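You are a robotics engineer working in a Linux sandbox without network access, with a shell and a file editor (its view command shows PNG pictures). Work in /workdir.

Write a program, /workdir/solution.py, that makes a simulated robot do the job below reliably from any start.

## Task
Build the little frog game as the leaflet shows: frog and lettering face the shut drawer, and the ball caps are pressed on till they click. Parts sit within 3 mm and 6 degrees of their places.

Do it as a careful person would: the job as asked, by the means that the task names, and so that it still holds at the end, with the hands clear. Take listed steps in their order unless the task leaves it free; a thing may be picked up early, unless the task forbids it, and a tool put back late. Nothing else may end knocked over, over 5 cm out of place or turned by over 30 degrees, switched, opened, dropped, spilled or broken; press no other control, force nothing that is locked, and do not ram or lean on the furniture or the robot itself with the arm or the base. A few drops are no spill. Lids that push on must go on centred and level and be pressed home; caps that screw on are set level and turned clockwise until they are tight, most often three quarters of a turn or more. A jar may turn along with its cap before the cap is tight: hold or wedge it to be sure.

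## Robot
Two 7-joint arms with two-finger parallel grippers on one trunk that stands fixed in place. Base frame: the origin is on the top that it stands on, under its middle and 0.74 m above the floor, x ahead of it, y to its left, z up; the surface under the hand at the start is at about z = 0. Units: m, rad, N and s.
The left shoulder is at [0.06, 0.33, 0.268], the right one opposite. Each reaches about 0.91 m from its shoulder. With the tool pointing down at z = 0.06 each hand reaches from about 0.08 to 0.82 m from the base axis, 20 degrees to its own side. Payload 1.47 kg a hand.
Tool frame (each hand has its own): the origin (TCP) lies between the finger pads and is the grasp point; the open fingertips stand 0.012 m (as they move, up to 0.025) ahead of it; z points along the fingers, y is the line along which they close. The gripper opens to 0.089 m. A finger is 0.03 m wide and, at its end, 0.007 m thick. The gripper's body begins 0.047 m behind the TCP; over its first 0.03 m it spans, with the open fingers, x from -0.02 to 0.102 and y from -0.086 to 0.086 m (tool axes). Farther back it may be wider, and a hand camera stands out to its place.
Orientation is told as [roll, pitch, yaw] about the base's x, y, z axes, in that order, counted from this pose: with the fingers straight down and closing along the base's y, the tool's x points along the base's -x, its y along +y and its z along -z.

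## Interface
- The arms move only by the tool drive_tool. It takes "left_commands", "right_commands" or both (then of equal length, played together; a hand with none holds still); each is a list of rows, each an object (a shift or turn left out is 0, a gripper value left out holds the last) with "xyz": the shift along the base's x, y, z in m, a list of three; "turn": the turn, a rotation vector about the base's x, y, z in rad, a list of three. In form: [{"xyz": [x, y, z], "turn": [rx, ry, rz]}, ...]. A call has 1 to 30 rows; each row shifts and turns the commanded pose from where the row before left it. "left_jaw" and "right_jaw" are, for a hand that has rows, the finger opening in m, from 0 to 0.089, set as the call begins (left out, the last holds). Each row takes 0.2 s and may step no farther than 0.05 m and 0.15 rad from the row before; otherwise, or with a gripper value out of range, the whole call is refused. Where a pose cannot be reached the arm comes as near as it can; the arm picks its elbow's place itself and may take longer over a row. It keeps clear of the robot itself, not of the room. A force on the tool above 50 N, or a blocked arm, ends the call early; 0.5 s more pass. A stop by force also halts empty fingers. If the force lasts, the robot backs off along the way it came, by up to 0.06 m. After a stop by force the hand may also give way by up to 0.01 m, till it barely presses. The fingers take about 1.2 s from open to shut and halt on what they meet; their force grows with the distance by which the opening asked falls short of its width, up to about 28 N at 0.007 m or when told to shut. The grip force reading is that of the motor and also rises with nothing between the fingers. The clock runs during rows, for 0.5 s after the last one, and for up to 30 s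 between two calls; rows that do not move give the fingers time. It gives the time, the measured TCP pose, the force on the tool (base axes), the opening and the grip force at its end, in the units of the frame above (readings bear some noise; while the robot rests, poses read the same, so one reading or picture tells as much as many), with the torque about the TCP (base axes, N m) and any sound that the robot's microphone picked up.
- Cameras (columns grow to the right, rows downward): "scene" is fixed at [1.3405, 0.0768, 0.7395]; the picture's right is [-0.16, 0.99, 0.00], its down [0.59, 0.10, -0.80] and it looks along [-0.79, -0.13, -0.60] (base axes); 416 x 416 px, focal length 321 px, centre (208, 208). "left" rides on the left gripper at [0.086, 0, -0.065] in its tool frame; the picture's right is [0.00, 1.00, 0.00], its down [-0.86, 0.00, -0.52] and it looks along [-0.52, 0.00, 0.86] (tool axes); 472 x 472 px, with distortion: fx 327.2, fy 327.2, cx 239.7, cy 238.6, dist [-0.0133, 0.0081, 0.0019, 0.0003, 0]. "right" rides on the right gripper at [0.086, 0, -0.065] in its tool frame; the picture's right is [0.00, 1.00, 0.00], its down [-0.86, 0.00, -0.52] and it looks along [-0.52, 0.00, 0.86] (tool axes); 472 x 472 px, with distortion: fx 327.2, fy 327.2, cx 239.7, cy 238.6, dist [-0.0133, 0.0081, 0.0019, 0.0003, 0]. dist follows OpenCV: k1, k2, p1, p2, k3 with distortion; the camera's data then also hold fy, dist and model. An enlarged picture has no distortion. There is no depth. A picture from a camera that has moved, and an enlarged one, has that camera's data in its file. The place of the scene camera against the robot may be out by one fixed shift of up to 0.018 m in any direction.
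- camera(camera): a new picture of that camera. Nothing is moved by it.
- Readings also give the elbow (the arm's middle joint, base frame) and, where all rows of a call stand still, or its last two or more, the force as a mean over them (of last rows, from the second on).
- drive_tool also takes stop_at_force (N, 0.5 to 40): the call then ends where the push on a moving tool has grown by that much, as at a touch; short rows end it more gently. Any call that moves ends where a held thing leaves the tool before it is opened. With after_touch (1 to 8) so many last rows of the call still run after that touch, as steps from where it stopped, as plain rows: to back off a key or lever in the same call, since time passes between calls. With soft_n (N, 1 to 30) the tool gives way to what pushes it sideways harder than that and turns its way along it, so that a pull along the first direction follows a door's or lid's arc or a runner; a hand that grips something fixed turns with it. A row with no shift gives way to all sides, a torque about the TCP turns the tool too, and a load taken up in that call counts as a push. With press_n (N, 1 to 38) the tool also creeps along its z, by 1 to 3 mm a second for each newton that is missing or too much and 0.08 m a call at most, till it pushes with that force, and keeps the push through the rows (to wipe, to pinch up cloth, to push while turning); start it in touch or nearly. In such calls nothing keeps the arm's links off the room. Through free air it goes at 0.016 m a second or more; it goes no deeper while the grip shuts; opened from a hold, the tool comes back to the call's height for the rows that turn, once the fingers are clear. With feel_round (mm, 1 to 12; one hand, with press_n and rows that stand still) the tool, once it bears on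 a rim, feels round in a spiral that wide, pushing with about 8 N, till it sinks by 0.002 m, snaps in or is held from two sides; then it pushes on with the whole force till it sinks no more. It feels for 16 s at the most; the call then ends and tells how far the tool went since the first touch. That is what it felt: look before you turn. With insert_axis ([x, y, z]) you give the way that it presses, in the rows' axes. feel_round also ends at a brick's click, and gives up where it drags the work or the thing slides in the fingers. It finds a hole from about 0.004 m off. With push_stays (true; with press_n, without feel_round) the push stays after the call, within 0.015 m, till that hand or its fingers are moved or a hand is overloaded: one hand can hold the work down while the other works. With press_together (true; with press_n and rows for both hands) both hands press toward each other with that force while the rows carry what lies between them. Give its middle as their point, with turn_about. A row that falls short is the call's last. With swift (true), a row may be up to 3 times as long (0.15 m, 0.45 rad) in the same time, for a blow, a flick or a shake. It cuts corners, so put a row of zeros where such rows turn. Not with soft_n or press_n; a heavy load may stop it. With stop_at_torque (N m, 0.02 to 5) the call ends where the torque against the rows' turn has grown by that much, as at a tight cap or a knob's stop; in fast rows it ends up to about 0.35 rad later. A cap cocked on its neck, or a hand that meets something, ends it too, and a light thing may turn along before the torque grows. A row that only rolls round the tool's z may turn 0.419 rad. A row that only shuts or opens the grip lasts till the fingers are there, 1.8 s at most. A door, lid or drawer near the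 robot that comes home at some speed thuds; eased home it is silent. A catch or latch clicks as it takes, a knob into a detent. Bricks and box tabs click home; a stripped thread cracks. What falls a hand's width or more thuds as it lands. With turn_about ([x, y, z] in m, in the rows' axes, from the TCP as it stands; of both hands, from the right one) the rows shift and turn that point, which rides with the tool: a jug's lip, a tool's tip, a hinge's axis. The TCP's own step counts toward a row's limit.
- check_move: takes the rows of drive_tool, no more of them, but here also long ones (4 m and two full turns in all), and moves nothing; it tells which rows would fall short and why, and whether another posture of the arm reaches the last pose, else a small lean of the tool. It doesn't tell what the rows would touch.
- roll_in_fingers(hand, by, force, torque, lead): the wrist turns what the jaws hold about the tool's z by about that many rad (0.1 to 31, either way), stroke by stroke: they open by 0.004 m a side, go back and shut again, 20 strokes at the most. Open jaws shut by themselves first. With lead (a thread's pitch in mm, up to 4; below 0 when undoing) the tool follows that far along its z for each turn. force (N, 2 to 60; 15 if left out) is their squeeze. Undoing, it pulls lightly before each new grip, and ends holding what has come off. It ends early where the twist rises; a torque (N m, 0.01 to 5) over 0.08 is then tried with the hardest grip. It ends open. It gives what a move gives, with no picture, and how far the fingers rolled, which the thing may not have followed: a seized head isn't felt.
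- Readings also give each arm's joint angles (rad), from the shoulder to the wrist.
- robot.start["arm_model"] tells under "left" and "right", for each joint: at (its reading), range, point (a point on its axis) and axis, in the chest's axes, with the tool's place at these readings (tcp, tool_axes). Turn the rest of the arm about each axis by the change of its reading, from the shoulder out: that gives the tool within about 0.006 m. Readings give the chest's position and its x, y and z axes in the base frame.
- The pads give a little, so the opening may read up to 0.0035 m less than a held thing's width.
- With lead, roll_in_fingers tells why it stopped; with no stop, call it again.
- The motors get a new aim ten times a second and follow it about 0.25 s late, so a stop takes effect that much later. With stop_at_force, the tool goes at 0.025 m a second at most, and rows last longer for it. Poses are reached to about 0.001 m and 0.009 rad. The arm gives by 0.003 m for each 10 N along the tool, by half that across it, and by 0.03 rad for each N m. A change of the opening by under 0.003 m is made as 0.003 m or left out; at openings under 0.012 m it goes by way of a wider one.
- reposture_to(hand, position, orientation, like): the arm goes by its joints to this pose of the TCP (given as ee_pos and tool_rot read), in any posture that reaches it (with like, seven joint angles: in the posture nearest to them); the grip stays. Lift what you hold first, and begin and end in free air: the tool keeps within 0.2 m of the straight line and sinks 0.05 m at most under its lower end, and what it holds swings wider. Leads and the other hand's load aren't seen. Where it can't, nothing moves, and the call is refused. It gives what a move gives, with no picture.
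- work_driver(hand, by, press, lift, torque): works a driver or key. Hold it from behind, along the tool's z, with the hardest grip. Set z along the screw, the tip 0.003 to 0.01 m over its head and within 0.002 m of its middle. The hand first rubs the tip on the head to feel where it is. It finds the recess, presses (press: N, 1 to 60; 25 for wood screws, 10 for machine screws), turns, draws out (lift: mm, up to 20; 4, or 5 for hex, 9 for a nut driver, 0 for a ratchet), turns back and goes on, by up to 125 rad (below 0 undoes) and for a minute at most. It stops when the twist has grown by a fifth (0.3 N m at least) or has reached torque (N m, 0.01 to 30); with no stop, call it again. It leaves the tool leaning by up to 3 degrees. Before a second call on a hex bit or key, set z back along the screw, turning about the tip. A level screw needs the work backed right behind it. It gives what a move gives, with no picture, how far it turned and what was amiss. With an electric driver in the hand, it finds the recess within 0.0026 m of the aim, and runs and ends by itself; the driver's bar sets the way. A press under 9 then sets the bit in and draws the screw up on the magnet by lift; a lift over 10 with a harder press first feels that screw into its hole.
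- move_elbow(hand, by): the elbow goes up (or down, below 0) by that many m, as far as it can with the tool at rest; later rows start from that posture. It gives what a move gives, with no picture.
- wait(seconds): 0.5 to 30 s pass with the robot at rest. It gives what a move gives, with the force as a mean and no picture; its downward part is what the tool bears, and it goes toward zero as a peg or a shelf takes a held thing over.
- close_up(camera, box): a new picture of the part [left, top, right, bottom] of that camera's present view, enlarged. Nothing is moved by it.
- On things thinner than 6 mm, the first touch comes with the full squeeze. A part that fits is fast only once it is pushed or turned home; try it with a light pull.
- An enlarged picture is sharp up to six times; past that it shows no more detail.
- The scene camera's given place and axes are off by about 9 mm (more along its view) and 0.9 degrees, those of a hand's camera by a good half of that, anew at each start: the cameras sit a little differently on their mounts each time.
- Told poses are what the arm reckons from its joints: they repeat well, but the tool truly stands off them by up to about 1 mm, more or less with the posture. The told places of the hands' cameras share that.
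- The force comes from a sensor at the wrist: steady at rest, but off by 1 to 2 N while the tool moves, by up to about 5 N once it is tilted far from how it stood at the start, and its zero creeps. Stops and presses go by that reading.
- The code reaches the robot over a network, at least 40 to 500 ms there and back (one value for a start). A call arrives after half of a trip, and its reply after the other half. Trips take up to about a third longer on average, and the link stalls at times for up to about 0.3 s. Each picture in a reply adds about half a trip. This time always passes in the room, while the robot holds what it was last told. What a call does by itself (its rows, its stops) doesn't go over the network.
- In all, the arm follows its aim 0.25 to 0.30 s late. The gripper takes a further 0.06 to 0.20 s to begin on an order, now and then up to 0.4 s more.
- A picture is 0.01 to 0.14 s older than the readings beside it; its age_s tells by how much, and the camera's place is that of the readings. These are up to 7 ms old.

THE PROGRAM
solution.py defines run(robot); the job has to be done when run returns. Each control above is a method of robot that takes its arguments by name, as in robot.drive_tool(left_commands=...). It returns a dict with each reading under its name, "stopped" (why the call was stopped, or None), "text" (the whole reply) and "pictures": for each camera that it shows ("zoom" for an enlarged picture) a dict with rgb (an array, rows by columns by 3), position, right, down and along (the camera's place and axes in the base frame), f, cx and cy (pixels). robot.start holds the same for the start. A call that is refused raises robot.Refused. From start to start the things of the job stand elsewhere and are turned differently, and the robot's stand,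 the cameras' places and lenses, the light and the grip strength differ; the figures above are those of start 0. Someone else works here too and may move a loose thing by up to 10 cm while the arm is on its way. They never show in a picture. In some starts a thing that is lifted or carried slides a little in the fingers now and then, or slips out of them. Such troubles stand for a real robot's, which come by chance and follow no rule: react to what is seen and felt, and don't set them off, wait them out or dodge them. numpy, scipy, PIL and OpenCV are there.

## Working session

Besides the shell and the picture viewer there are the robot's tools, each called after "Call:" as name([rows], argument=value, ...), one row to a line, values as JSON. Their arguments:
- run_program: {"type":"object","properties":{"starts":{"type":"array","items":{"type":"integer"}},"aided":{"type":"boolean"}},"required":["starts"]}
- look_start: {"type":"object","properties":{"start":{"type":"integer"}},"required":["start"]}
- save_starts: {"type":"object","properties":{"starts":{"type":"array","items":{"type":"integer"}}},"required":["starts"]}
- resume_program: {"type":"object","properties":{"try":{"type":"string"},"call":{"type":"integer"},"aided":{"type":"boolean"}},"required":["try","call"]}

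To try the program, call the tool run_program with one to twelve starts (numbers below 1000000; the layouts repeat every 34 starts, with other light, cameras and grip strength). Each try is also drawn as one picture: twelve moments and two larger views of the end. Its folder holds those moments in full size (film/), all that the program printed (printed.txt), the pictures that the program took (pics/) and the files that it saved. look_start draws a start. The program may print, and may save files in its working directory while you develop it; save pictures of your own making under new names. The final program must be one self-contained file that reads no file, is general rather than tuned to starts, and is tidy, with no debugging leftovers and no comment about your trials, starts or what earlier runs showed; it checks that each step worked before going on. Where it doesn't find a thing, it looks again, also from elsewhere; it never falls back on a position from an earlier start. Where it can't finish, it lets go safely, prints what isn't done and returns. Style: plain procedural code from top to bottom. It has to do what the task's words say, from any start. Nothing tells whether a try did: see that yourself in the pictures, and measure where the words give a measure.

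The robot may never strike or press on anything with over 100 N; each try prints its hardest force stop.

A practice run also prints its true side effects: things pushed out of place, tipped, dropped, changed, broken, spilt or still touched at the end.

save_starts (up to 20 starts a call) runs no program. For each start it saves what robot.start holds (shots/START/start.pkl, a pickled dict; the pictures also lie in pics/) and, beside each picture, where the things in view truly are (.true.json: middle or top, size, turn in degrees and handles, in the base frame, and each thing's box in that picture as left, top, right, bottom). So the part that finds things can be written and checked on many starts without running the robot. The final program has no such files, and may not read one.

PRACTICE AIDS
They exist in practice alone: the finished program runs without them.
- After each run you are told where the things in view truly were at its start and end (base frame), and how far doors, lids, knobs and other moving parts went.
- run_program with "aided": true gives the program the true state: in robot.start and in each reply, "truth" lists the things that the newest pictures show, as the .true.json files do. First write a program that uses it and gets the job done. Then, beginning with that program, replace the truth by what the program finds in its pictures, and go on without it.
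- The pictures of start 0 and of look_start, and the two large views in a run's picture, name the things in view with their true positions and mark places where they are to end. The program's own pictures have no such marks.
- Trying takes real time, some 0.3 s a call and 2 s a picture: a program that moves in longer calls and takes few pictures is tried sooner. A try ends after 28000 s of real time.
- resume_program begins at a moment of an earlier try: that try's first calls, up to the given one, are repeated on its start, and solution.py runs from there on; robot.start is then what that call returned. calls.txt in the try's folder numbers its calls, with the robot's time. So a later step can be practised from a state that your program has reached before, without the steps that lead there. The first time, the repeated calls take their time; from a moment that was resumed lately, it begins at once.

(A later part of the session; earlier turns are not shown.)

View /workdir/runs/004_start0/film.png

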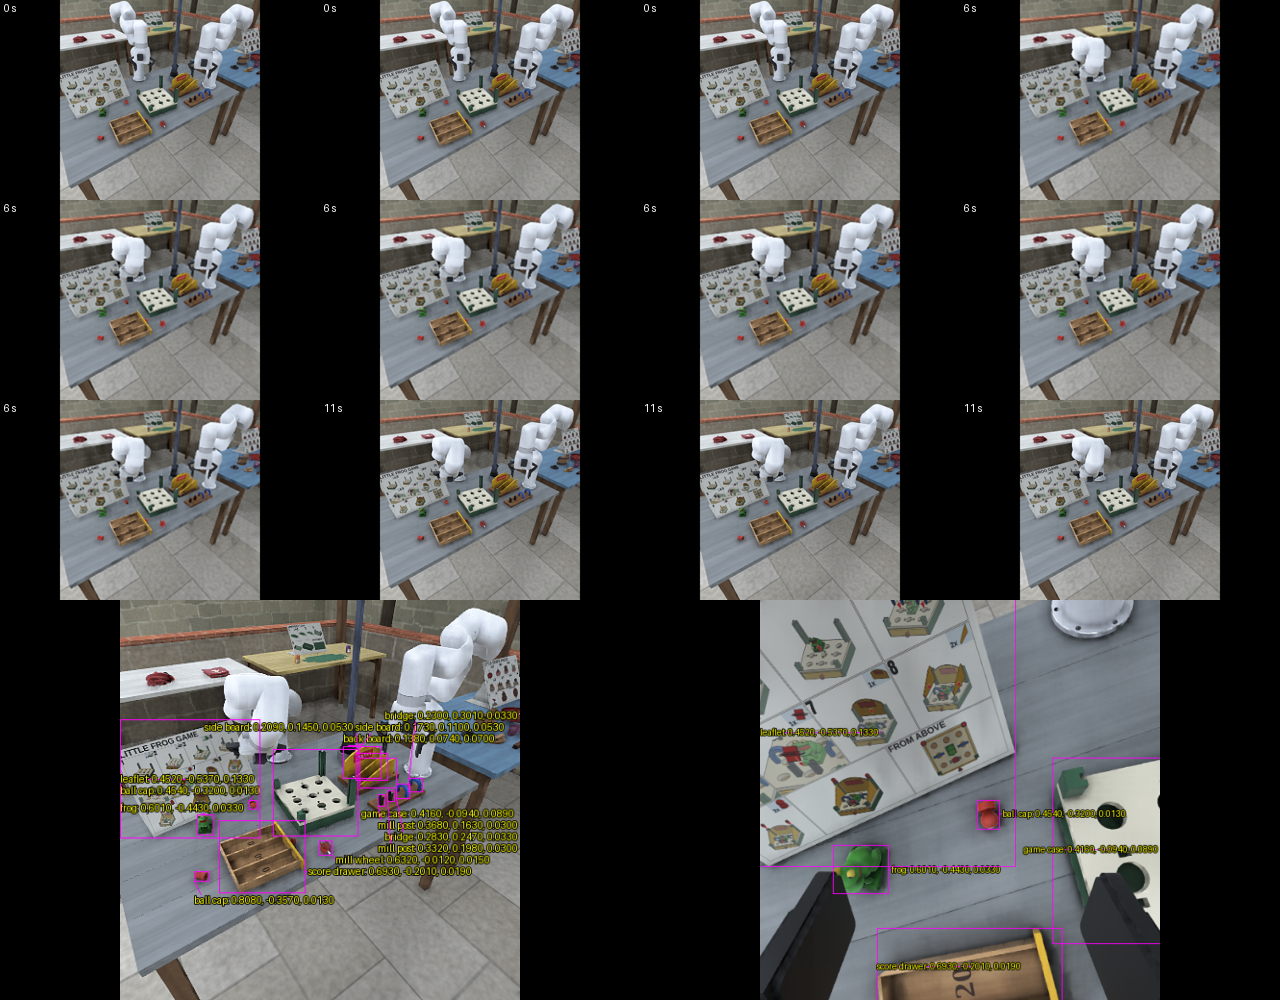

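```bash
cd /workdir; cat > solution.py <<'E'
import numpy as np
from PIL import Image
from scipy.spatial.transform import Rotation as Rot
R0=np.diag([-1.,1,-1])
def toolR(rpy): return Rot.from_euler('xyz',rpy).as_matrix()@R0
def run(robot):
    r=robot.start
    n=np.array([0.63*0.62,0.78*0.62,0.785])
    c=np.array([0.452,-0.537,0.133])
    al=-n; right=np.cross(al,[0,0,1]); right/=np.linalg.norm(right); down=np.cross(al,right)
    Ct=np.array([[0,1,0],[-0.856,0,-0.5165],[-0.5165,0,0.856]]).T
    R=np.array([right,down,al]).T@Ct.T
    cam=c+n*0.40+np.array([0,0,0.03])
    p=cam-R@np.array([0.086,0,-0.065])
    print(p,R)
    r=robot.reposture_to(hand='right',position=list(p),orientation=list(Rot.from_matrix(R@R0.T).as_euler('xyz')))
    print(r['text'])
    z=robot.camera(camera='right'); print(z['text'])
    P=z['pictures']['right']
    for j in range(3):
        for i in range(4):
            q=c+right*(i-1.5)*0.103+down*(j-0.85)*0.097-P['position']
            u=P['cx']+P['f']*(q@P['right'])/(q@P['along']);v=P['cy']+P['f']*(q@P['down'])/(q@P['along'])
            z=robot.close_up(camera='right',box=[int(u-50),int(v-50),int(u+50),int(v+50)])
E
```

```text
(no output)
```

Call:
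run_program(starts=[0])

```text
start 0: the program crashed; ended at 0 s after 1 calls; force stops 0; side effects: none; picture: runs/005_start0/film.png
truly, at the start (base frame, m): game case middle [0.416, -0.094, 0.089], turned 38.0 degrees; back board middle [0.138, 0.074, 0.07], turned 135.0 degrees; side board middle [0.173, 0.11, 0.053], turned 135.0 degrees; side board middle [0.209, 0.145, 0.053], turned 135.0 degrees; frog middle [0.601, -0.443, 0.033], turned 111.0 degrees; mill post middle [0.368, 0.163, 0.03], turned 135.0 degrees; bridge middle [0.283, 0.247, 0.033], turned -135.0 degrees; mill post middle [0.332, 0.198, 0.03], turned 135.0 degrees; bridge middle [0.23, 0.301, 0.033], turned -135.0 degrees; mill wheel middle [0.632, -0.012, 0.015], turned -143.0 degrees; score drawer middle [0.693, -0.201, 0.019], turned -140.0 degrees; ball cap middle [0.454, -0.32, 0.013], turned 39.0 degrees; ball cap middle [0.808, -0.357, 0.013], turned -92.0 degrees; leaflet middle [0.452, -0.537, 0.133], turned 141.0 degrees
truly, at the end (base frame, m): game case middle [0.416, -0.094, 0.089], turned 38.0 degrees; back board middle [0.138, 0.074, 0.07], turned 135.0 degrees; side board middle [0.173, 0.11, 0.053], turned 135.0 degrees; side board middle [0.209, 0.145, 0.053], turned 135.0 degrees; frog middle [0.601, -0.443, 0.033], turned 111.0 degrees; mill post middle [0.368, 0.163, 0.03], turned 135.0 degrees; bridge middle [0.283, 0.247, 0.033], turned -135.0 degrees; mill post middle [0.332, 0.198, 0.03], turned 135.0 degrees; bridge middle [0.23, 0.301, 0.033], turned -135.0 degrees; mill wheel middle [0.632, -0.012, 0.015], turned -143.0 degrees; score drawer middle [0.693, -0.201, 0.019], turned -140.0 degrees; ball cap middle [0.454, -0.32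, 0.013], turned 39.0 degrees; ball cap middle [0.808, -0.357, 0.013], turned -92.0 degrees; leaflet middle [0.452, -0.537, 0.133], turned 141.0 degrees
[ 0.5889082  -0.36749461  0.37356101] [[-0.2204725  -0.77794118 -0.58911445]
 [-0.27296596  0.62833711 -0.7293798 ]
 [ 0.93757705  0.         -0.35088251]]
Traceback (most recent call last):
  File "solution.py", line 16, in run
    r=robot.reposture_to(hand='right',position=list(p),orientation=list(Rot.from_matrix(R@R0.T).as_euler('xyz')))
Refused: it found no way there; nothing moved
```

```bash
cd /workdir; sed -i 's/R=np.array(\[right,down,al\]).T@Ct.T/R=np.array([-right,-down,al]).T@Ct.T/' solution.py
```

```text
(no output)
```

Call:
run_program(starts=[0])

```text
start 0: the program ran to its end; ended at 11 s after 14 calls; force stops 0; side effects: none; picture: runs/006_start0/film.png
truly, at the start (base frame, m): game case middle [0.416, -0.094, 0.089], turned 38.0 degrees; back board middle [0.138, 0.074, 0.07], turned 135.0 degrees; side board middle [0.173, 0.11, 0.053], turned 135.0 degrees; side board middle [0.209, 0.145, 0.053], turned 135.0 degrees; frog middle [0.601, -0.443, 0.033], turned 111.0 degrees; mill post middle [0.368, 0.163, 0.03], turned 135.0 degrees; bridge middle [0.283, 0.247, 0.033], turned -135.0 degrees; mill post middle [0.332, 0.198, 0.03], turned 135.0 degrees; bridge middle [0.23, 0.301, 0.033], turned -135.0 degrees; mill wheel middle [0.632, -0.012, 0.015], turned -143.0 degrees; score drawer middle [0.693, -0.201, 0.019], turned -140.0 degrees; ball cap middle [0.454, -0.32, 0.013], turned 39.0 degrees; ball cap middle [0.808, -0.357, 0.013], turned -92.0 degrees; leaflet middle [0.452, -0.537, 0.133], turned 141.0 degrees
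truly, at the end (base frame, m): game case middle [0.416, -0.094, 0.089], turned 38.0 degrees; back board middle [0.138, 0.074, 0.07], turned 135.0 degrees; side board middle [0.173, 0.11, 0.053], turned 135.0 degrees; side board middle [0.209, 0.145, 0.053], turned 135.0 degrees; frog middle [0.601, -0.443, 0.033], turned 111.0 degrees; mill post middle [0.368, 0.163, 0.03], turned 135.0 degrees; bridge middle [0.283, 0.247, 0.033], turned -135.0 degrees; mill post middle [0.332, 0.198, 0.03], turned 135.0 degrees; bridge middle [0.23, 0.301, 0.033], turned -135.0 degrees; mill wheel middle [0.632, -0.012, 0.015], turned -143.0 degrees; score drawer middle [0.693, -0.201, 0.019], turned -140.0 degrees; ball cap middle [0.454, -0.32, 0.013], turned 39.0 degrees; ball cap middle [0.808, -0.357, 0.013], turned -92.0 degrees; leaflet middle [0.452, -0.537, 0.133], turned 141.0 degrees
[ 0.54940571 -0.41640245  0.42334636] [[ 0.6239623   0.77794118 -0.07959275]
 [ 0.77252476 -0.62833711 -0.0985434 ]
 [-0.12667205  0.         -0.99303749]]
time_s: 2.6
left_ee_pos: [0.4554, 0.1922, 0.2947]
left_tool_rot: [0.002, 0.002, 0.002]
left_force: [0.0, 0.1, -0.1]
left_ft_torque: [-0.02, 0.0, 0.0]
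left_width: 0.0888
left_gripper_force: 0.0
left_joint angles: [1.316, -0.328, -0.855, 2.056, -0.255, 1.314, -2.585]
left_elbow: [0.0831, 0.4, 0.557]
right_ee_pos: [0.5497, -0.4171, 0.4232]
right_tool_rot: [0.0, -0.125, -2.25]
right_force: [-0.1, 0.1, 0.1]
right_ft_torque: [-0.01, -0.02, 0.0]
right_width: 0.0888
right_gripper_force: 0.1
right_joint angles: [0.14, 0.211, -0.319, 1.218, -0.045, 1.784, -1.075]
right_elbow: [0.171, -0.331, 0.5439]
chest position: [-0.0002, 0.0, 0.268]
chest axes: [[1.0, 0.0, 0.0], [0.0, 1.0, 0.0], [0.0, 0.0, 1.0]]
taken
```

```bash
cd /workdir; python3 -c "
from PIL import Image
import glob
fs=sorted(glob.glob('runs/006_start0/pics/*zoom.png'))
print(len(fs))
for j in range(3):
  M=Image.new('RGB',(472*2*2,472*2))
  M=Image.new('RGB',(700*2,700*2))
  for i in range(4):
    M.paste(Image.open(fs[j*4+i]).rotate(180).resize((700,700),Image.LANCZOS),((i%2)*700,(i//2)*700))
  M.save(f'/tmp/l{j}.png')
Image.open(glob.glob('runs/006_start0/pics/002_right.png')[0]).rotate(180).resize((944,944),Image.LANCZOS).save('/tmp/a.png')
"
```

```text
12
```

View /tmp/a.png

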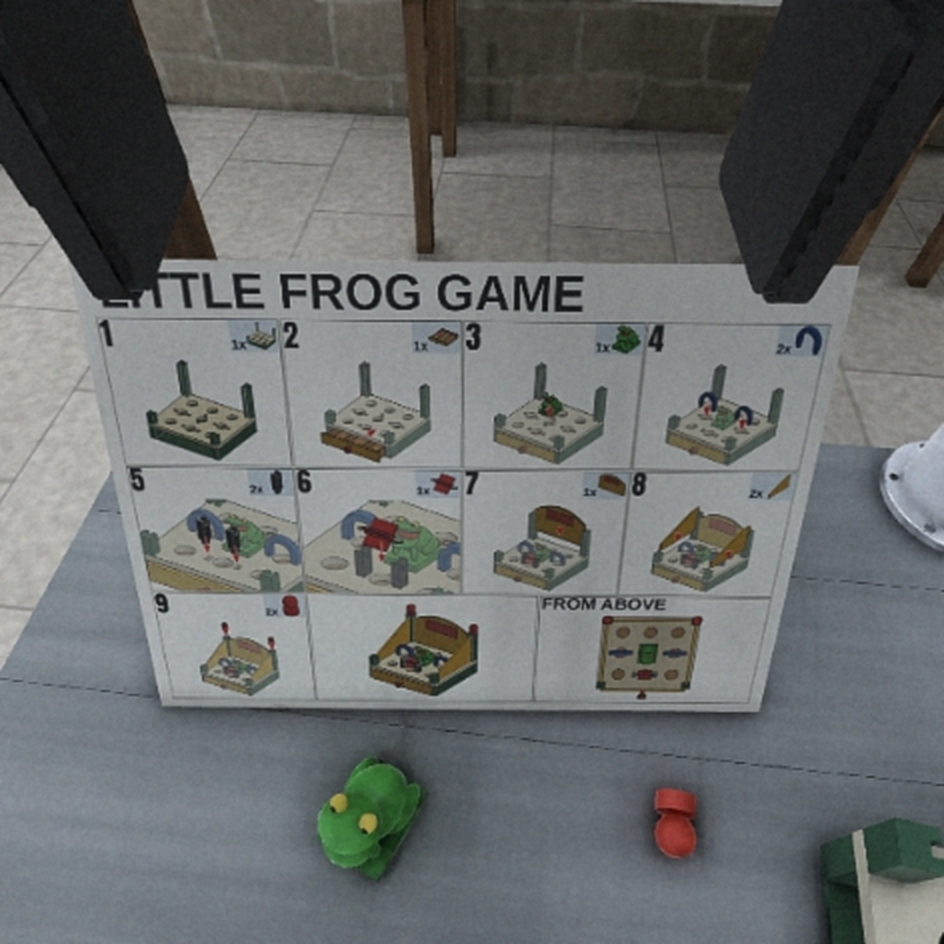

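View /tmp/l0.png

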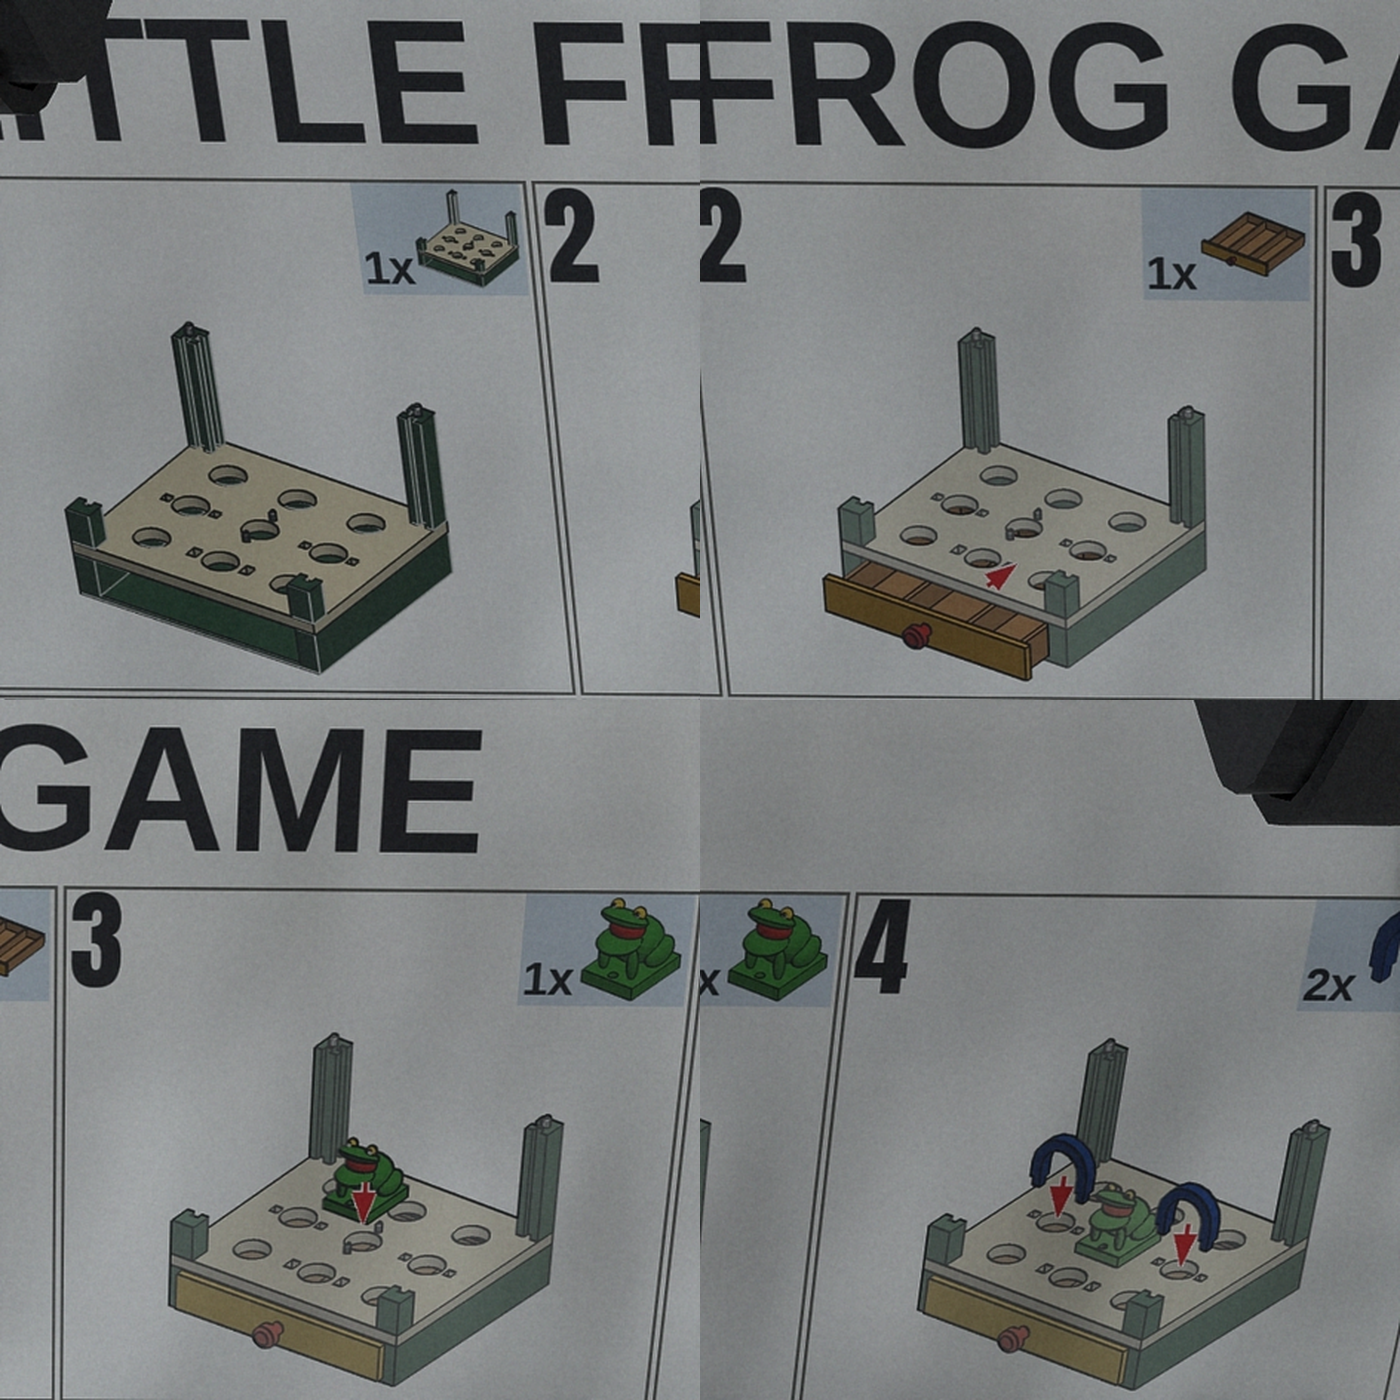

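View /tmp/l1.png

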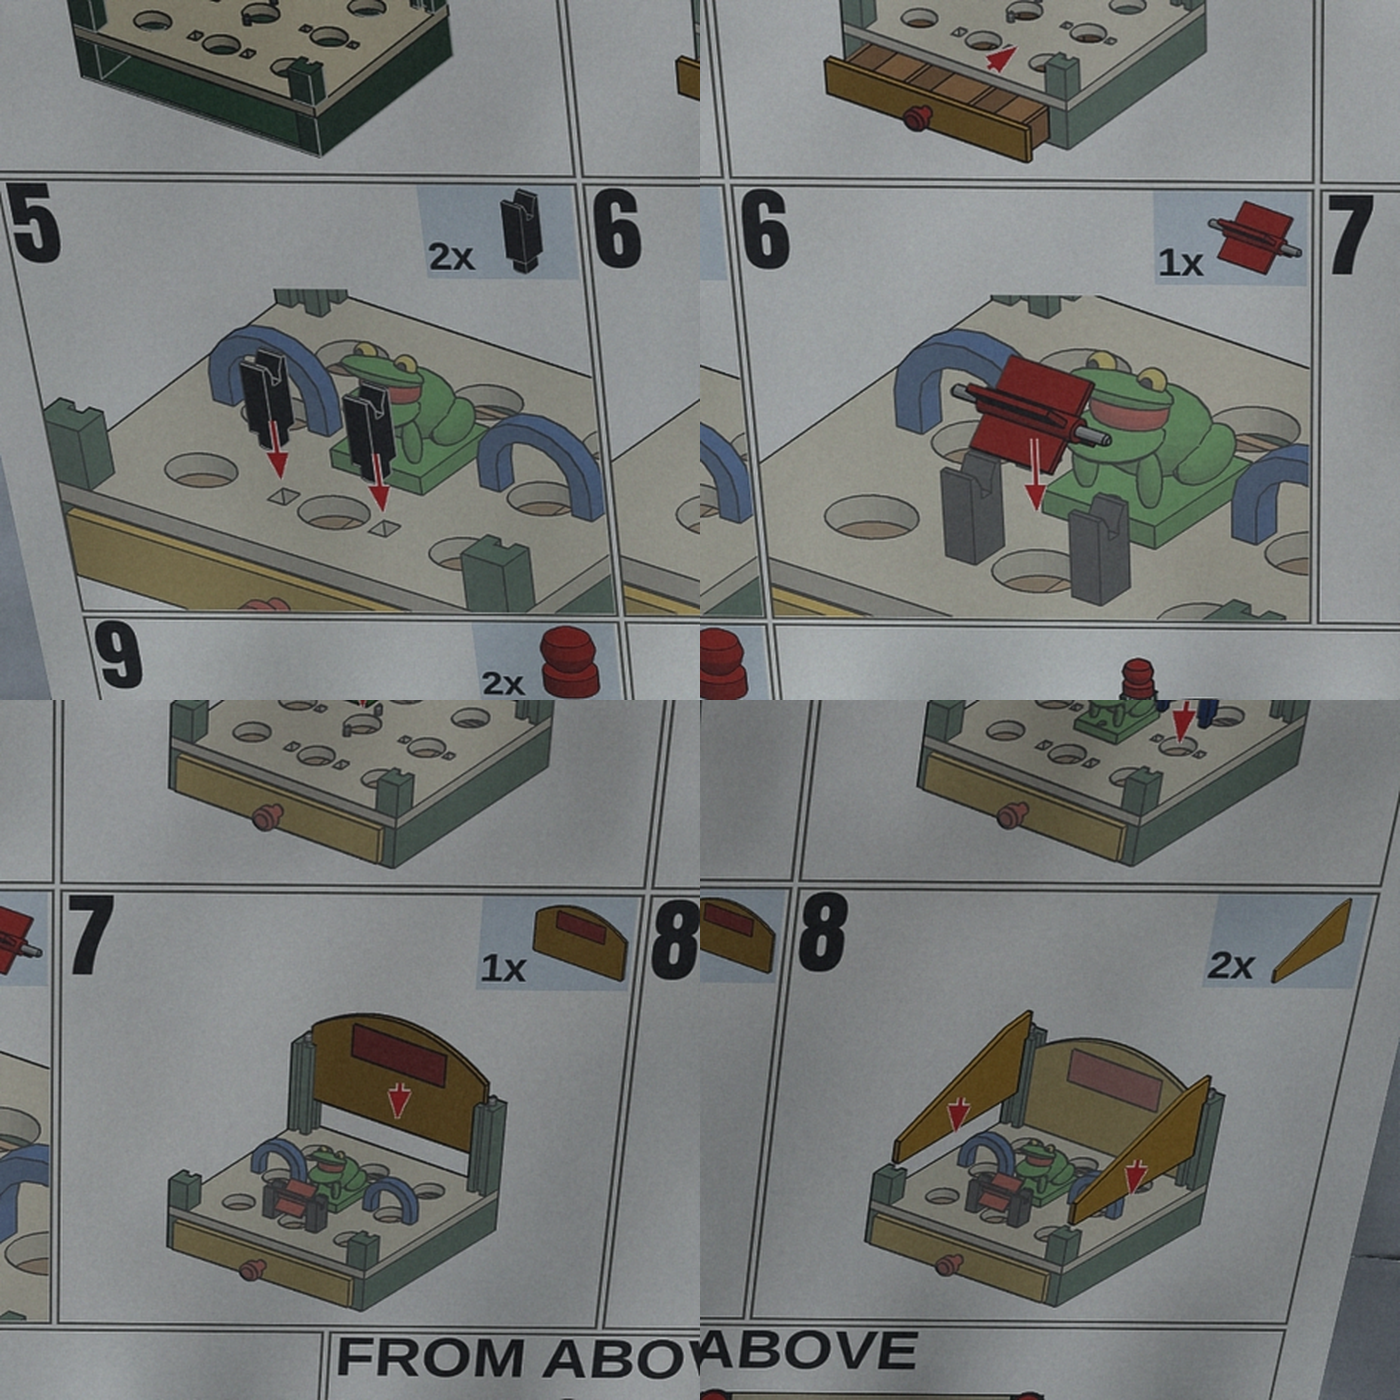

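View /tmp/l2.png

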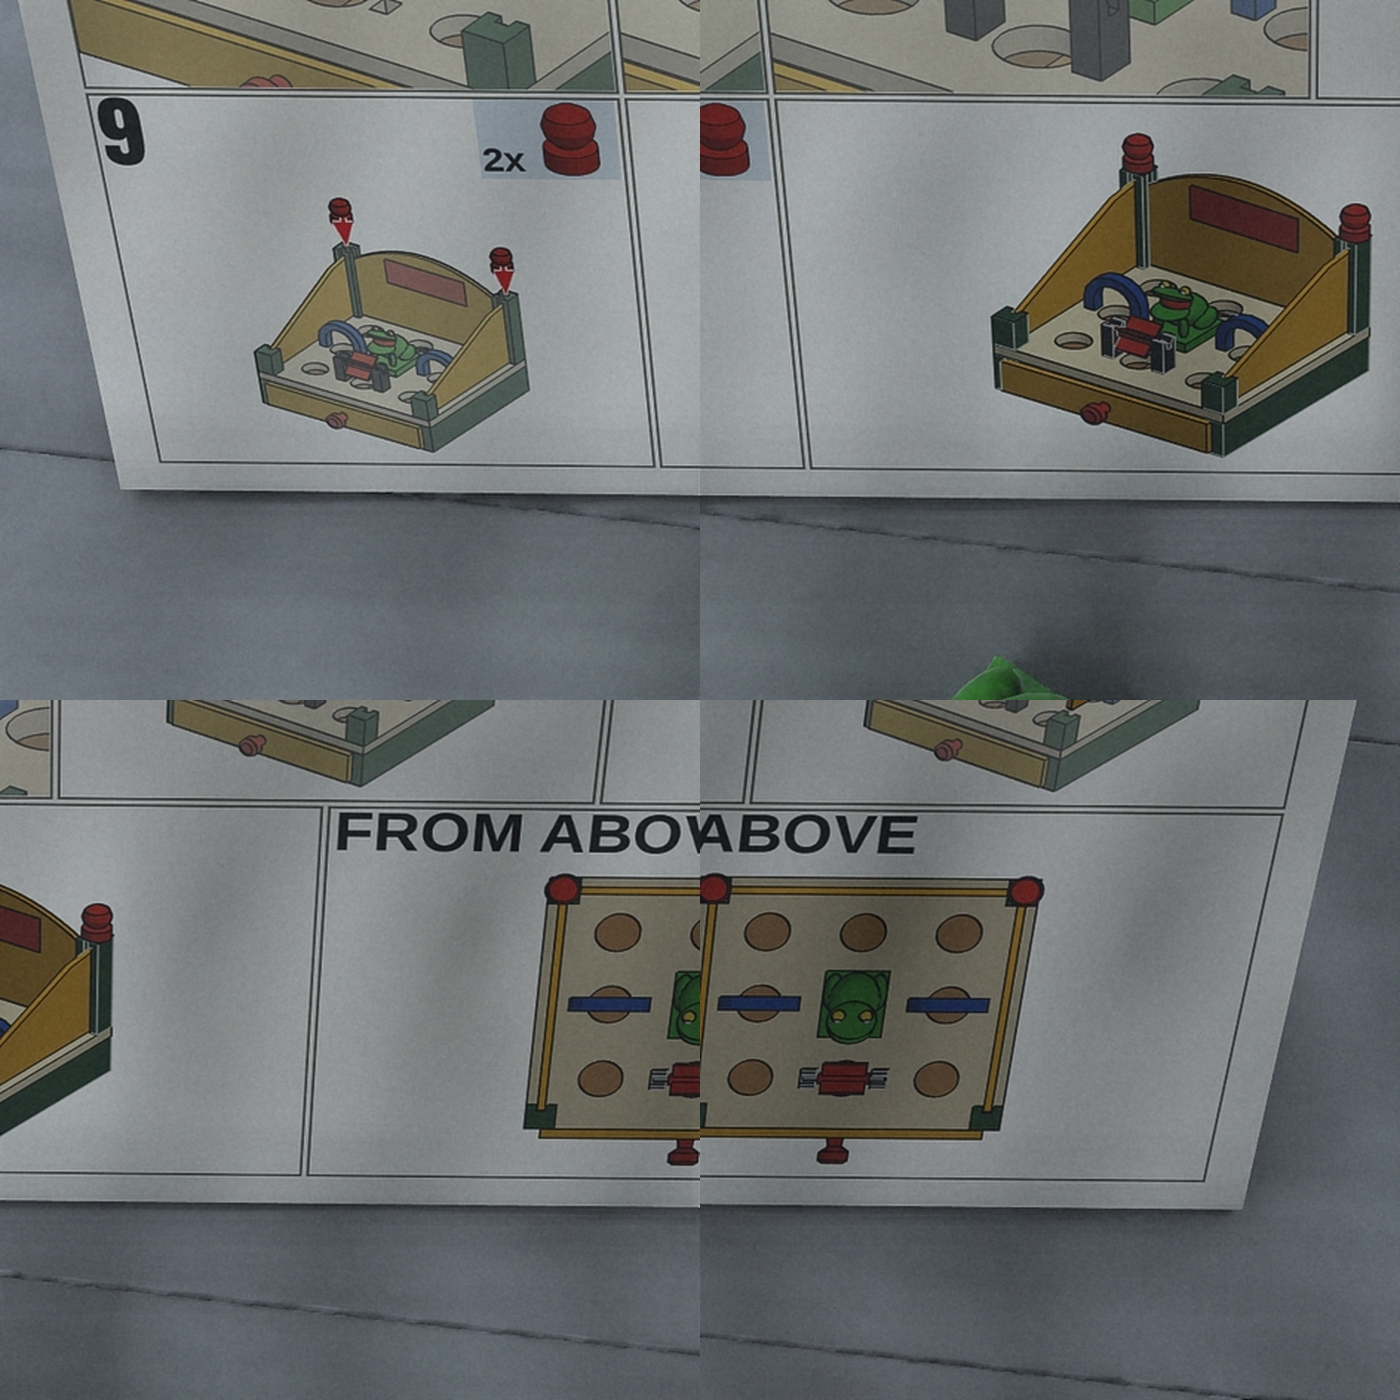

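```bash
cd /workdir; python3 -c "
import json,pickle
for s in range(34):
    T={}
    for c in ['scene','left','right']:
        t=json.load(open(f'/workdir/shots/{s}/pics/000_{c}.true.json'))
        for x in t['things']: T[(x['name'],tuple(x['centre']))]=x
    o='%2d '%s
    for n in ['game case','score drawer','frog','mill wheel','ball cap','leaflet']:
        for x in T.values():
            if x['name']==n: o+='%s(%.2f,%.2f,%4d%s) '%(n.split()[-1][:3],x['centre'][0],x['centre'][1],x['yaw'],'' if x['tilt']==(90 if n=='ball cap' else 0) else ' T%d'%x['tilt'])
    rack=sorted((x['name'],tuple(x['centre']),x['yaw']) for x in T.values() if x['name'] in('back board','side board','bridge','mill post'))
    if s==0: r0=rack
    print(o, 'same' if set(rack)<=set(r0) else rack, len(rack))
"
```

```text
 0 cas(0.42,-0.09,  38) dra(0.69,-0.20,-140) fro(0.60,-0.44, 111) whe(0.63,-0.01,-143) cap(0.45,-0.32,  39) cap(0.81,-0.36, -92) lea(0.45,-0.54, 141)  same 7
 1 cas(0.44,-0.06,  51) dra(0.77,-0.27,  37) fro(0.23,-0.12, 142) whe(0.42,-0.31,  78) cap(0.62,-0.36,   1) cap(0.51,-0.23,  21) lea(0.37,-0.52, 140)  same 7
 2 cas(0.39,-0.10,  50) dra(0.69,-0.21, 122) fro(0.57,-0.40,  25) whe(0.61,0.02, 116) cap(0.73,-0.41,  25) cap(0.49,-0.26, 148) lea(0.37,-0.52, 129)  same 7
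 3 cas(0.49,0.01, 130) dra(0.78,-0.29,  60) fro(0.31,-0.09, -71) whe(0.60,-0.19,  32) cap(0.40,-0.19,-111) cap(0.66,-0.47, 129) lea(0.43,-0.46, 138)  same 7
 4 cas(0.41,-0.06,  74) dra(0.73,-0.31, 126) fro(0.48,-0.33,  80) whe(0.58,-0.44, -79) cap(0.69,-0.06, -32) cap(0.60,-0.17,  99) lea(0.39,-0.50, 143)  same 7
 5 cas(0.44,-0.06, 130) dra(0.64,-0.28, -32) fro(0.35,-0.22,  28) whe(0.65,-0.03,-122) cap(0.72,-0.44, -31) cap(0.82,-0.33, -93) lea(0.47,-0.53, 130)  same 7
 6 cas(0.44,-0.01, 137) dra(0.71,-0.19, 135) fro(0.65,-0.03, 140) whe(0.30,-0.20,  74) cap(0.52,-0.36,  67) cap(0.48,-0.25,-164)  same 7
 7 cas(0.43,-0.10, 135) dra(0.68,-0.22, 135) fro(0.49,0.09,  10) whe(0.44,-0.33,  32) cap(0.56,-0.41,  81) cap(0.81,-0.38,-138) lea(0.37,-0.52, 128)  same 7
 8 cas(0.36,-0.14, 135) dra(0.65,-0.28,-136) fro(0.39,-0.38,  -7) whe(0.83,-0.35,  40) cap(0.51,-0.54,  79) cap(0.52,-0.46, 112) lea(0.35,-0.57, 136)  [('back board', (0.138, 0.004, 0.07), 135.0), ('bridge', (0.23, 0.23, 0.033), -135.0), ('bridge', (0.283, 0.177, 0.033), -135.0), ('mill post', (0.332, 0.127, 0.03), 135.0), ('mill post', (0.368, 0.092, 0.03), 135.0), ('side board', (0.173, 0.039, 0.053), 135.0), ('side board', (0.209, 0.074, 0.053), 135.0)] 7
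 9 cas(0.46,-0.07,  26) dra(0.78,-0.34, -59) fro(0.61,-0.52,  24) whe(0.53,-0.36,  19) cap(0.67,-0.58,  35) cap(0.39,-0.28,  91) lea(0.36,-0.56, 124)  [('back board', (0.138, 0.004, 0.07), 135.0), ('bridge', (0.23, 0.23, 0.033), -135.0), ('bridge', (0.283, 0.177, 0.033), -135.0), ('mill post', (0.332, 0.127, 0.03), 135.0), ('mill post', (0.368, 0.092, 0.03), 135.0), ('side board', (0.173, 0.039, 0.053), 135.0), ('side board', (0.209, 0.074, 0.053), 135.0)] 7
10 cas(0.44,-0.05,-111) dra(0.74,-0.36, 136) fro(0.34,-0.23,-140) whe(0.63,-0.14,-149) cap(0.58,-0.29,   6) cap(0.53,-0.23,-101)  same 7
11 cas(0.51,-0.08,  92) dra(0.72,-0.29,  51) fro(0.24,-0.15,-101) whe(0.61,-0.45, -85) cap(0.47,-0.41,-117) cap(0.54,-0.34,-135) lea(0.40,-0.54, 135)  same 7
12 cas(0.33,-0.09, -47) dra(0.74,-0.31, 120) fro(0.51,-0.19, -86) whe(0.59,-0.43, -11) cap(0.41,-0.33, 121) cap(0.44,-0.26, -44) lea(0.41,-0.52, 139)  same 7
13 cas(0.44,-0.15,  37) dra(0.69,-0.27, 135) fro(0.51,-0.42,  46) whe(0.73,-0.54,-146) cap(0.76,-0.43,  96) cap(0.63,-0.50,  52) lea(0.32,-0.55, 129)  [('back board', (0.138, 0.004, 0.07), 135.0), ('bridge', (0.23, 0.23, 0.033), -135.0), ('bridge', (0.283, 0.177, 0.033), -135.0), ('mill post', (0.332, 0.127, 0.03), 135.0), ('mill post', (0.368, 0.092, 0.03), 135.0), ('side board', (0.173, 0.039, 0.053), 135.0), ('side board', (0.209, 0.074, 0.053), 135.0)] 7
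14 cas(0.39,-0.15, -65) dra(0.70,-0.28, 139) fro(0.46,-0.37, 176) whe(0.57,-0.40, 147) cap(0.53,-0.47,-153) cap(0.61,-0.55, 167) lea(0.43,-0.59, 136)  [('back board', (0.138, 0.004, 0.07), 135.0), ('bridge', (0.23, 0.23, 0.033), -135.0), ('bridge', (0.283, 0.177, 0.033), -135.0), ('mill post', (0.332, 0.127, 0.03), 135.0), ('mill post', (0.368, 0.092, 0.03), 135.0), ('side board', (0.173, 0.039, 0.053), 135.0), ('side board', (0.209, 0.074, 0.053), 135.0)] 7
15 cas(0.44,-0.04,-149) dra(0.69,-0.20, 135) fro(0.49,-0.28, 141) whe(0.76,-0.47,  31) cap(0.82,-0.31, -13) cap(0.57,-0.39, -67) lea(0.38,-0.54, 131)  same 7
16 cas(0.38,-0.17, -53) dra(0.68,-0.25,-135) fro(0.47,0.04, 116) whe(0.53,-0.51,  17) cap(0.62,-0.46, 127) cap(0.54,-0.38, 125) lea(0.38,-0.58, 137)  [('back board', (0.103, 0.039, 0.07), 135.0), ('bridge', (0.194, 0.265, 0.033), -135.0), ('bridge', (0.247, 0.212, 0.033), -135.0), ('mill post', (0.297, 0.163, 0.03), 135.0), ('mill post', (0.332, 0.127, 0.03), 135.0), ('side board', (0.138, 0.074, 0.053), 135.0), ('side board', (0.173, 0.11, 0.053), 135.0)] 7
17 cas(0.38,-0.11, -32) dra(0.67,-0.23,  53) fro(0.48,-0.29, 145) whe(0.55,-0.39, 115) cap(0.68,-0.51, -95) cap(0.57,-0.51, 127) lea(0.40,-0.56, 136)  [('back board', (0.103, 0.039, 0.07), 135.0), ('bridge', (0.194, 0.265, 0.033), -135.0), ('bridge', (0.247, 0.212, 0.033), -135.0), ('mill post', (0.297, 0.163, 0.03), 135.0), ('mill post', (0.332, 0.127, 0.03), 135.0), ('side board', (0.138, 0.074, 0.053), 135.0), ('side board', (0.173, 0.11, 0.053), 135.0)] 7
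18 cas(0.48,0.00, 143) dra(0.71,-0.20, 136) fro(0.53,-0.28, 123) whe(0.40,-0.23, 180) cap(0.64,-0.46, 161) cap(0.50,-0.36,-142) lea(0.41,-0.52, 129)  same 7
19 cas(0.42,-0.14,  48) dra(0.79,-0.36, 148) fro(0.58,-0.44,-148) whe(0.69,-0.50, -50) cap(0.62,-0.22,  76) cap(0.55,-0.32, 140) lea(0.35,-0.55, 139)  [('back board', (0.138, 0.004, 0.07), 135.0), ('bridge', (0.23, 0.23, 0.033), -135.0), ('bridge', (0.283, 0.177, 0.033), -135.0), ('mill post', (0.332, 0.127, 0.03), 135.0), ('mill post', (0.368, 0.092, 0.03), 135.0), ('side board', (0.173, 0.039, 0.053), 135.0), ('side board', (0.209, 0.074, 0.053), 135.0)] 7
20 cas(0.54,-0.06, -41) dra(0.75,-0.32,-131) fro(0.34,-0.18,-127) whe(0.43,-0.29,-107) cap(0.51,-0.31, 106) cap(0.57,-0.40, -57) lea(0.39,-0.50, 126)  same 7
21 cas(0.36,-0.08, 136) dra(0.68,-0.17, -42) fro(0.47,0.08, 177) whe(0.49,-0.33,  32) cap(0.66,-0.45, -97) cap(0.69,-0.40,-173) lea(0.43,-0.52, 139)  same 7
22 cas(0.41,-0.13,-150) dra(0.72,-0.29, 143) fro(0.53,-0.41, 176) whe(0.62,-0.07,  28) cap(0.62,-0.53, 131) cap(0.64,-0.46,  73) lea(0.40,-0.54, 135)  [('back board', (0.138, 0.004, 0.07), 135.0), ('bridge', (0.23, 0.23, 0.033), -135.0), ('bridge', (0.283, 0.177, 0.033), -135.0), ('mill post', (0.332, 0.127, 0.03), 135.0), ('mill post', (0.368, 0.092, 0.03), 135.0), ('side board', (0.173, 0.039, 0.053), 135.0), ('side board', (0.209, 0.074, 0.053), 135.0)] 7
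23 cas(0.45,-0.06,-117) dra(0.70,-0.21, 135) fro(0.72,-0.49, -92) whe(0.59,-0.39, 157) cap(0.55,-0.32,  50) cap(0.75,-0.39,  -8) lea(0.38,-0.50, 124)  same 7
24 cas(0.40,-0.13, 123) dra(0.69,-0.26, -40) fro(0.53,-0.36,  -2) whe(0.27,-0.33,  27) cap(0.60,-0.47,-125) cap(0.69,-0.46,  45) lea(0.46,-0.60, 138)  [('back board', (0.138, 0.004, 0.07), 135.0), ('bridge', (0.23, 0.23, 0.033), -135.0), ('bridge', (0.283, 0.177, 0.033), -135.0), ('mill post', (0.332, 0.127, 0.03), 135.0), ('mill post', (0.368, 0.092, 0.03), 135.0), ('side board', (0.173, 0.039, 0.053), 135.0), ('side board', (0.209, 0.074, 0.053), 135.0)] 7
25 cas(0.38,-0.13, 140) dra(0.71,-0.27,  32) fro(0.47,-0.32, -27) whe(0.62,-0.55, 112) cap(0.50,-0.45, -37) cap(0.52,-0.53, -59) lea(0.35,-0.58, 135)  [('back board', (0.138, 0.004, 0.07), 135.0), ('bridge', (0.23, 0.23, 0.033), -135.0), ('bridge', (0.283, 0.177, 0.033), -135.0), ('mill post', (0.332, 0.127, 0.03), 135.0), ('mill post', (0.368, 0.092, 0.03), 135.0), ('side board', (0.173, 0.039, 0.053), 135.0), ('side board', (0.209, 0.074, 0.053), 135.0)] 7
26 cas(0.45,-0.07, 116) dra(0.70,-0.24, 138) fro(0.66,-0.48, 148) whe(0.48,-0.33, -74) cap(0.84,-0.32,   8) cap(0.35,-0.26, -71) lea(0.41,-0.53, 136)  same 7
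27 cas(0.48,-0.03,  42) dra(0.72,-0.22, 137) fro(0.35,-0.28, -70) whe(0.64,-0.52,-174) cap(0.66,-0.40, 129) cap(0.49,-0.38,  84) lea(0.35,-0.52, 133)  same 7
28 cas(0.47,-0.10,  72) dra(0.72,-0.27,  44) fro(0.36,-0.30,-124) whe(0.65,-0.55,-135) cap(0.57,-0.52,  77) cap(0.76,-0.46, 139) lea(0.38,-0.58, 135)  [('back board', (0.138, 0.004, 0.07), 135.0), ('bridge', (0.23, 0.23, 0.033), -135.0), ('bridge', (0.283, 0.177, 0.033), -135.0), ('mill post', (0.332, 0.127, 0.03), 135.0), ('mill post', (0.368, 0.092, 0.03), 135.0), ('side board', (0.173, 0.039, 0.053), 135.0), ('side board', (0.209, 0.074, 0.053), 135.0)] 7
29 cas(0.51,-0.07, 118) dra(0.71,-0.29, -54) fro(0.47,-0.31,   8) whe(0.61,-0.45, -10) cap(0.72,-0.51,  96) cap(0.53,-0.36,  65) lea(0.43,-0.54, 128)  [('back board', (0.173, 0.039, 0.07), 135.0), ('bridge', (0.265, 0.265, 0.033), -135.0), ('bridge', (0.318, 0.212, 0.033), -135.0), ('mill post', (0.368, 0.163, 0.03), 135.0), ('mill post', (0.403, 0.127, 0.03), 135.0), ('side board', (0.209, 0.074, 0.053), 135.0), ('side board', (0.244, 0.11, 0.053), 135.0)] 7
30 cas(0.45,-0.09,-150) dra(0.67,-0.29, 131) fro(0.42,-0.35, 135) whe(0.52,-0.41,  35) cap(0.65,-0.54,-145) cap(0.57,-0.53,-156) lea(0.39,-0.57, 131)  [('back board', (0.103, 0.039, 0.07), 135.0), ('bridge', (0.194, 0.265, 0.033), -135.0), ('bridge', (0.247, 0.212, 0.033), -135.0), ('mill post', (0.297, 0.163, 0.03), 135.0), ('mill post', (0.332, 0.127, 0.03), 135.0), ('side board', (0.138, 0.074, 0.053), 135.0), ('side board', (0.173, 0.11, 0.053), 135.0)] 7
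31 cas(0.42,-0.09, 149) dra(0.74,-0.29,-138) fro(0.48,-0.40, -22) whe(0.68,-0.48,-121) cap(0.63,-0.39,-177) cap(0.59,-0.18, -76) lea(0.38,-0.55, 135)  same 7
32 cas(0.47,-0.05, -48) dra(0.80,-0.31, -46) fro(0.36,-0.18, 135) whe(0.58,-0.21, -19) cap(0.40,-0.29, 120) cap(0.49,-0.31, -27) lea(0.41,-0.53, 138)  same 7
33 cas(0.42,-0.06,-131) dra(0.72,-0.22, 137) fro(0.49,-0.25, 158) whe(0.34,-0.25, -66) cap(0.66,-0.42, -51) cap(0.62,-0.37,  65) lea(0.45,-0.53, 133)  same 7
```

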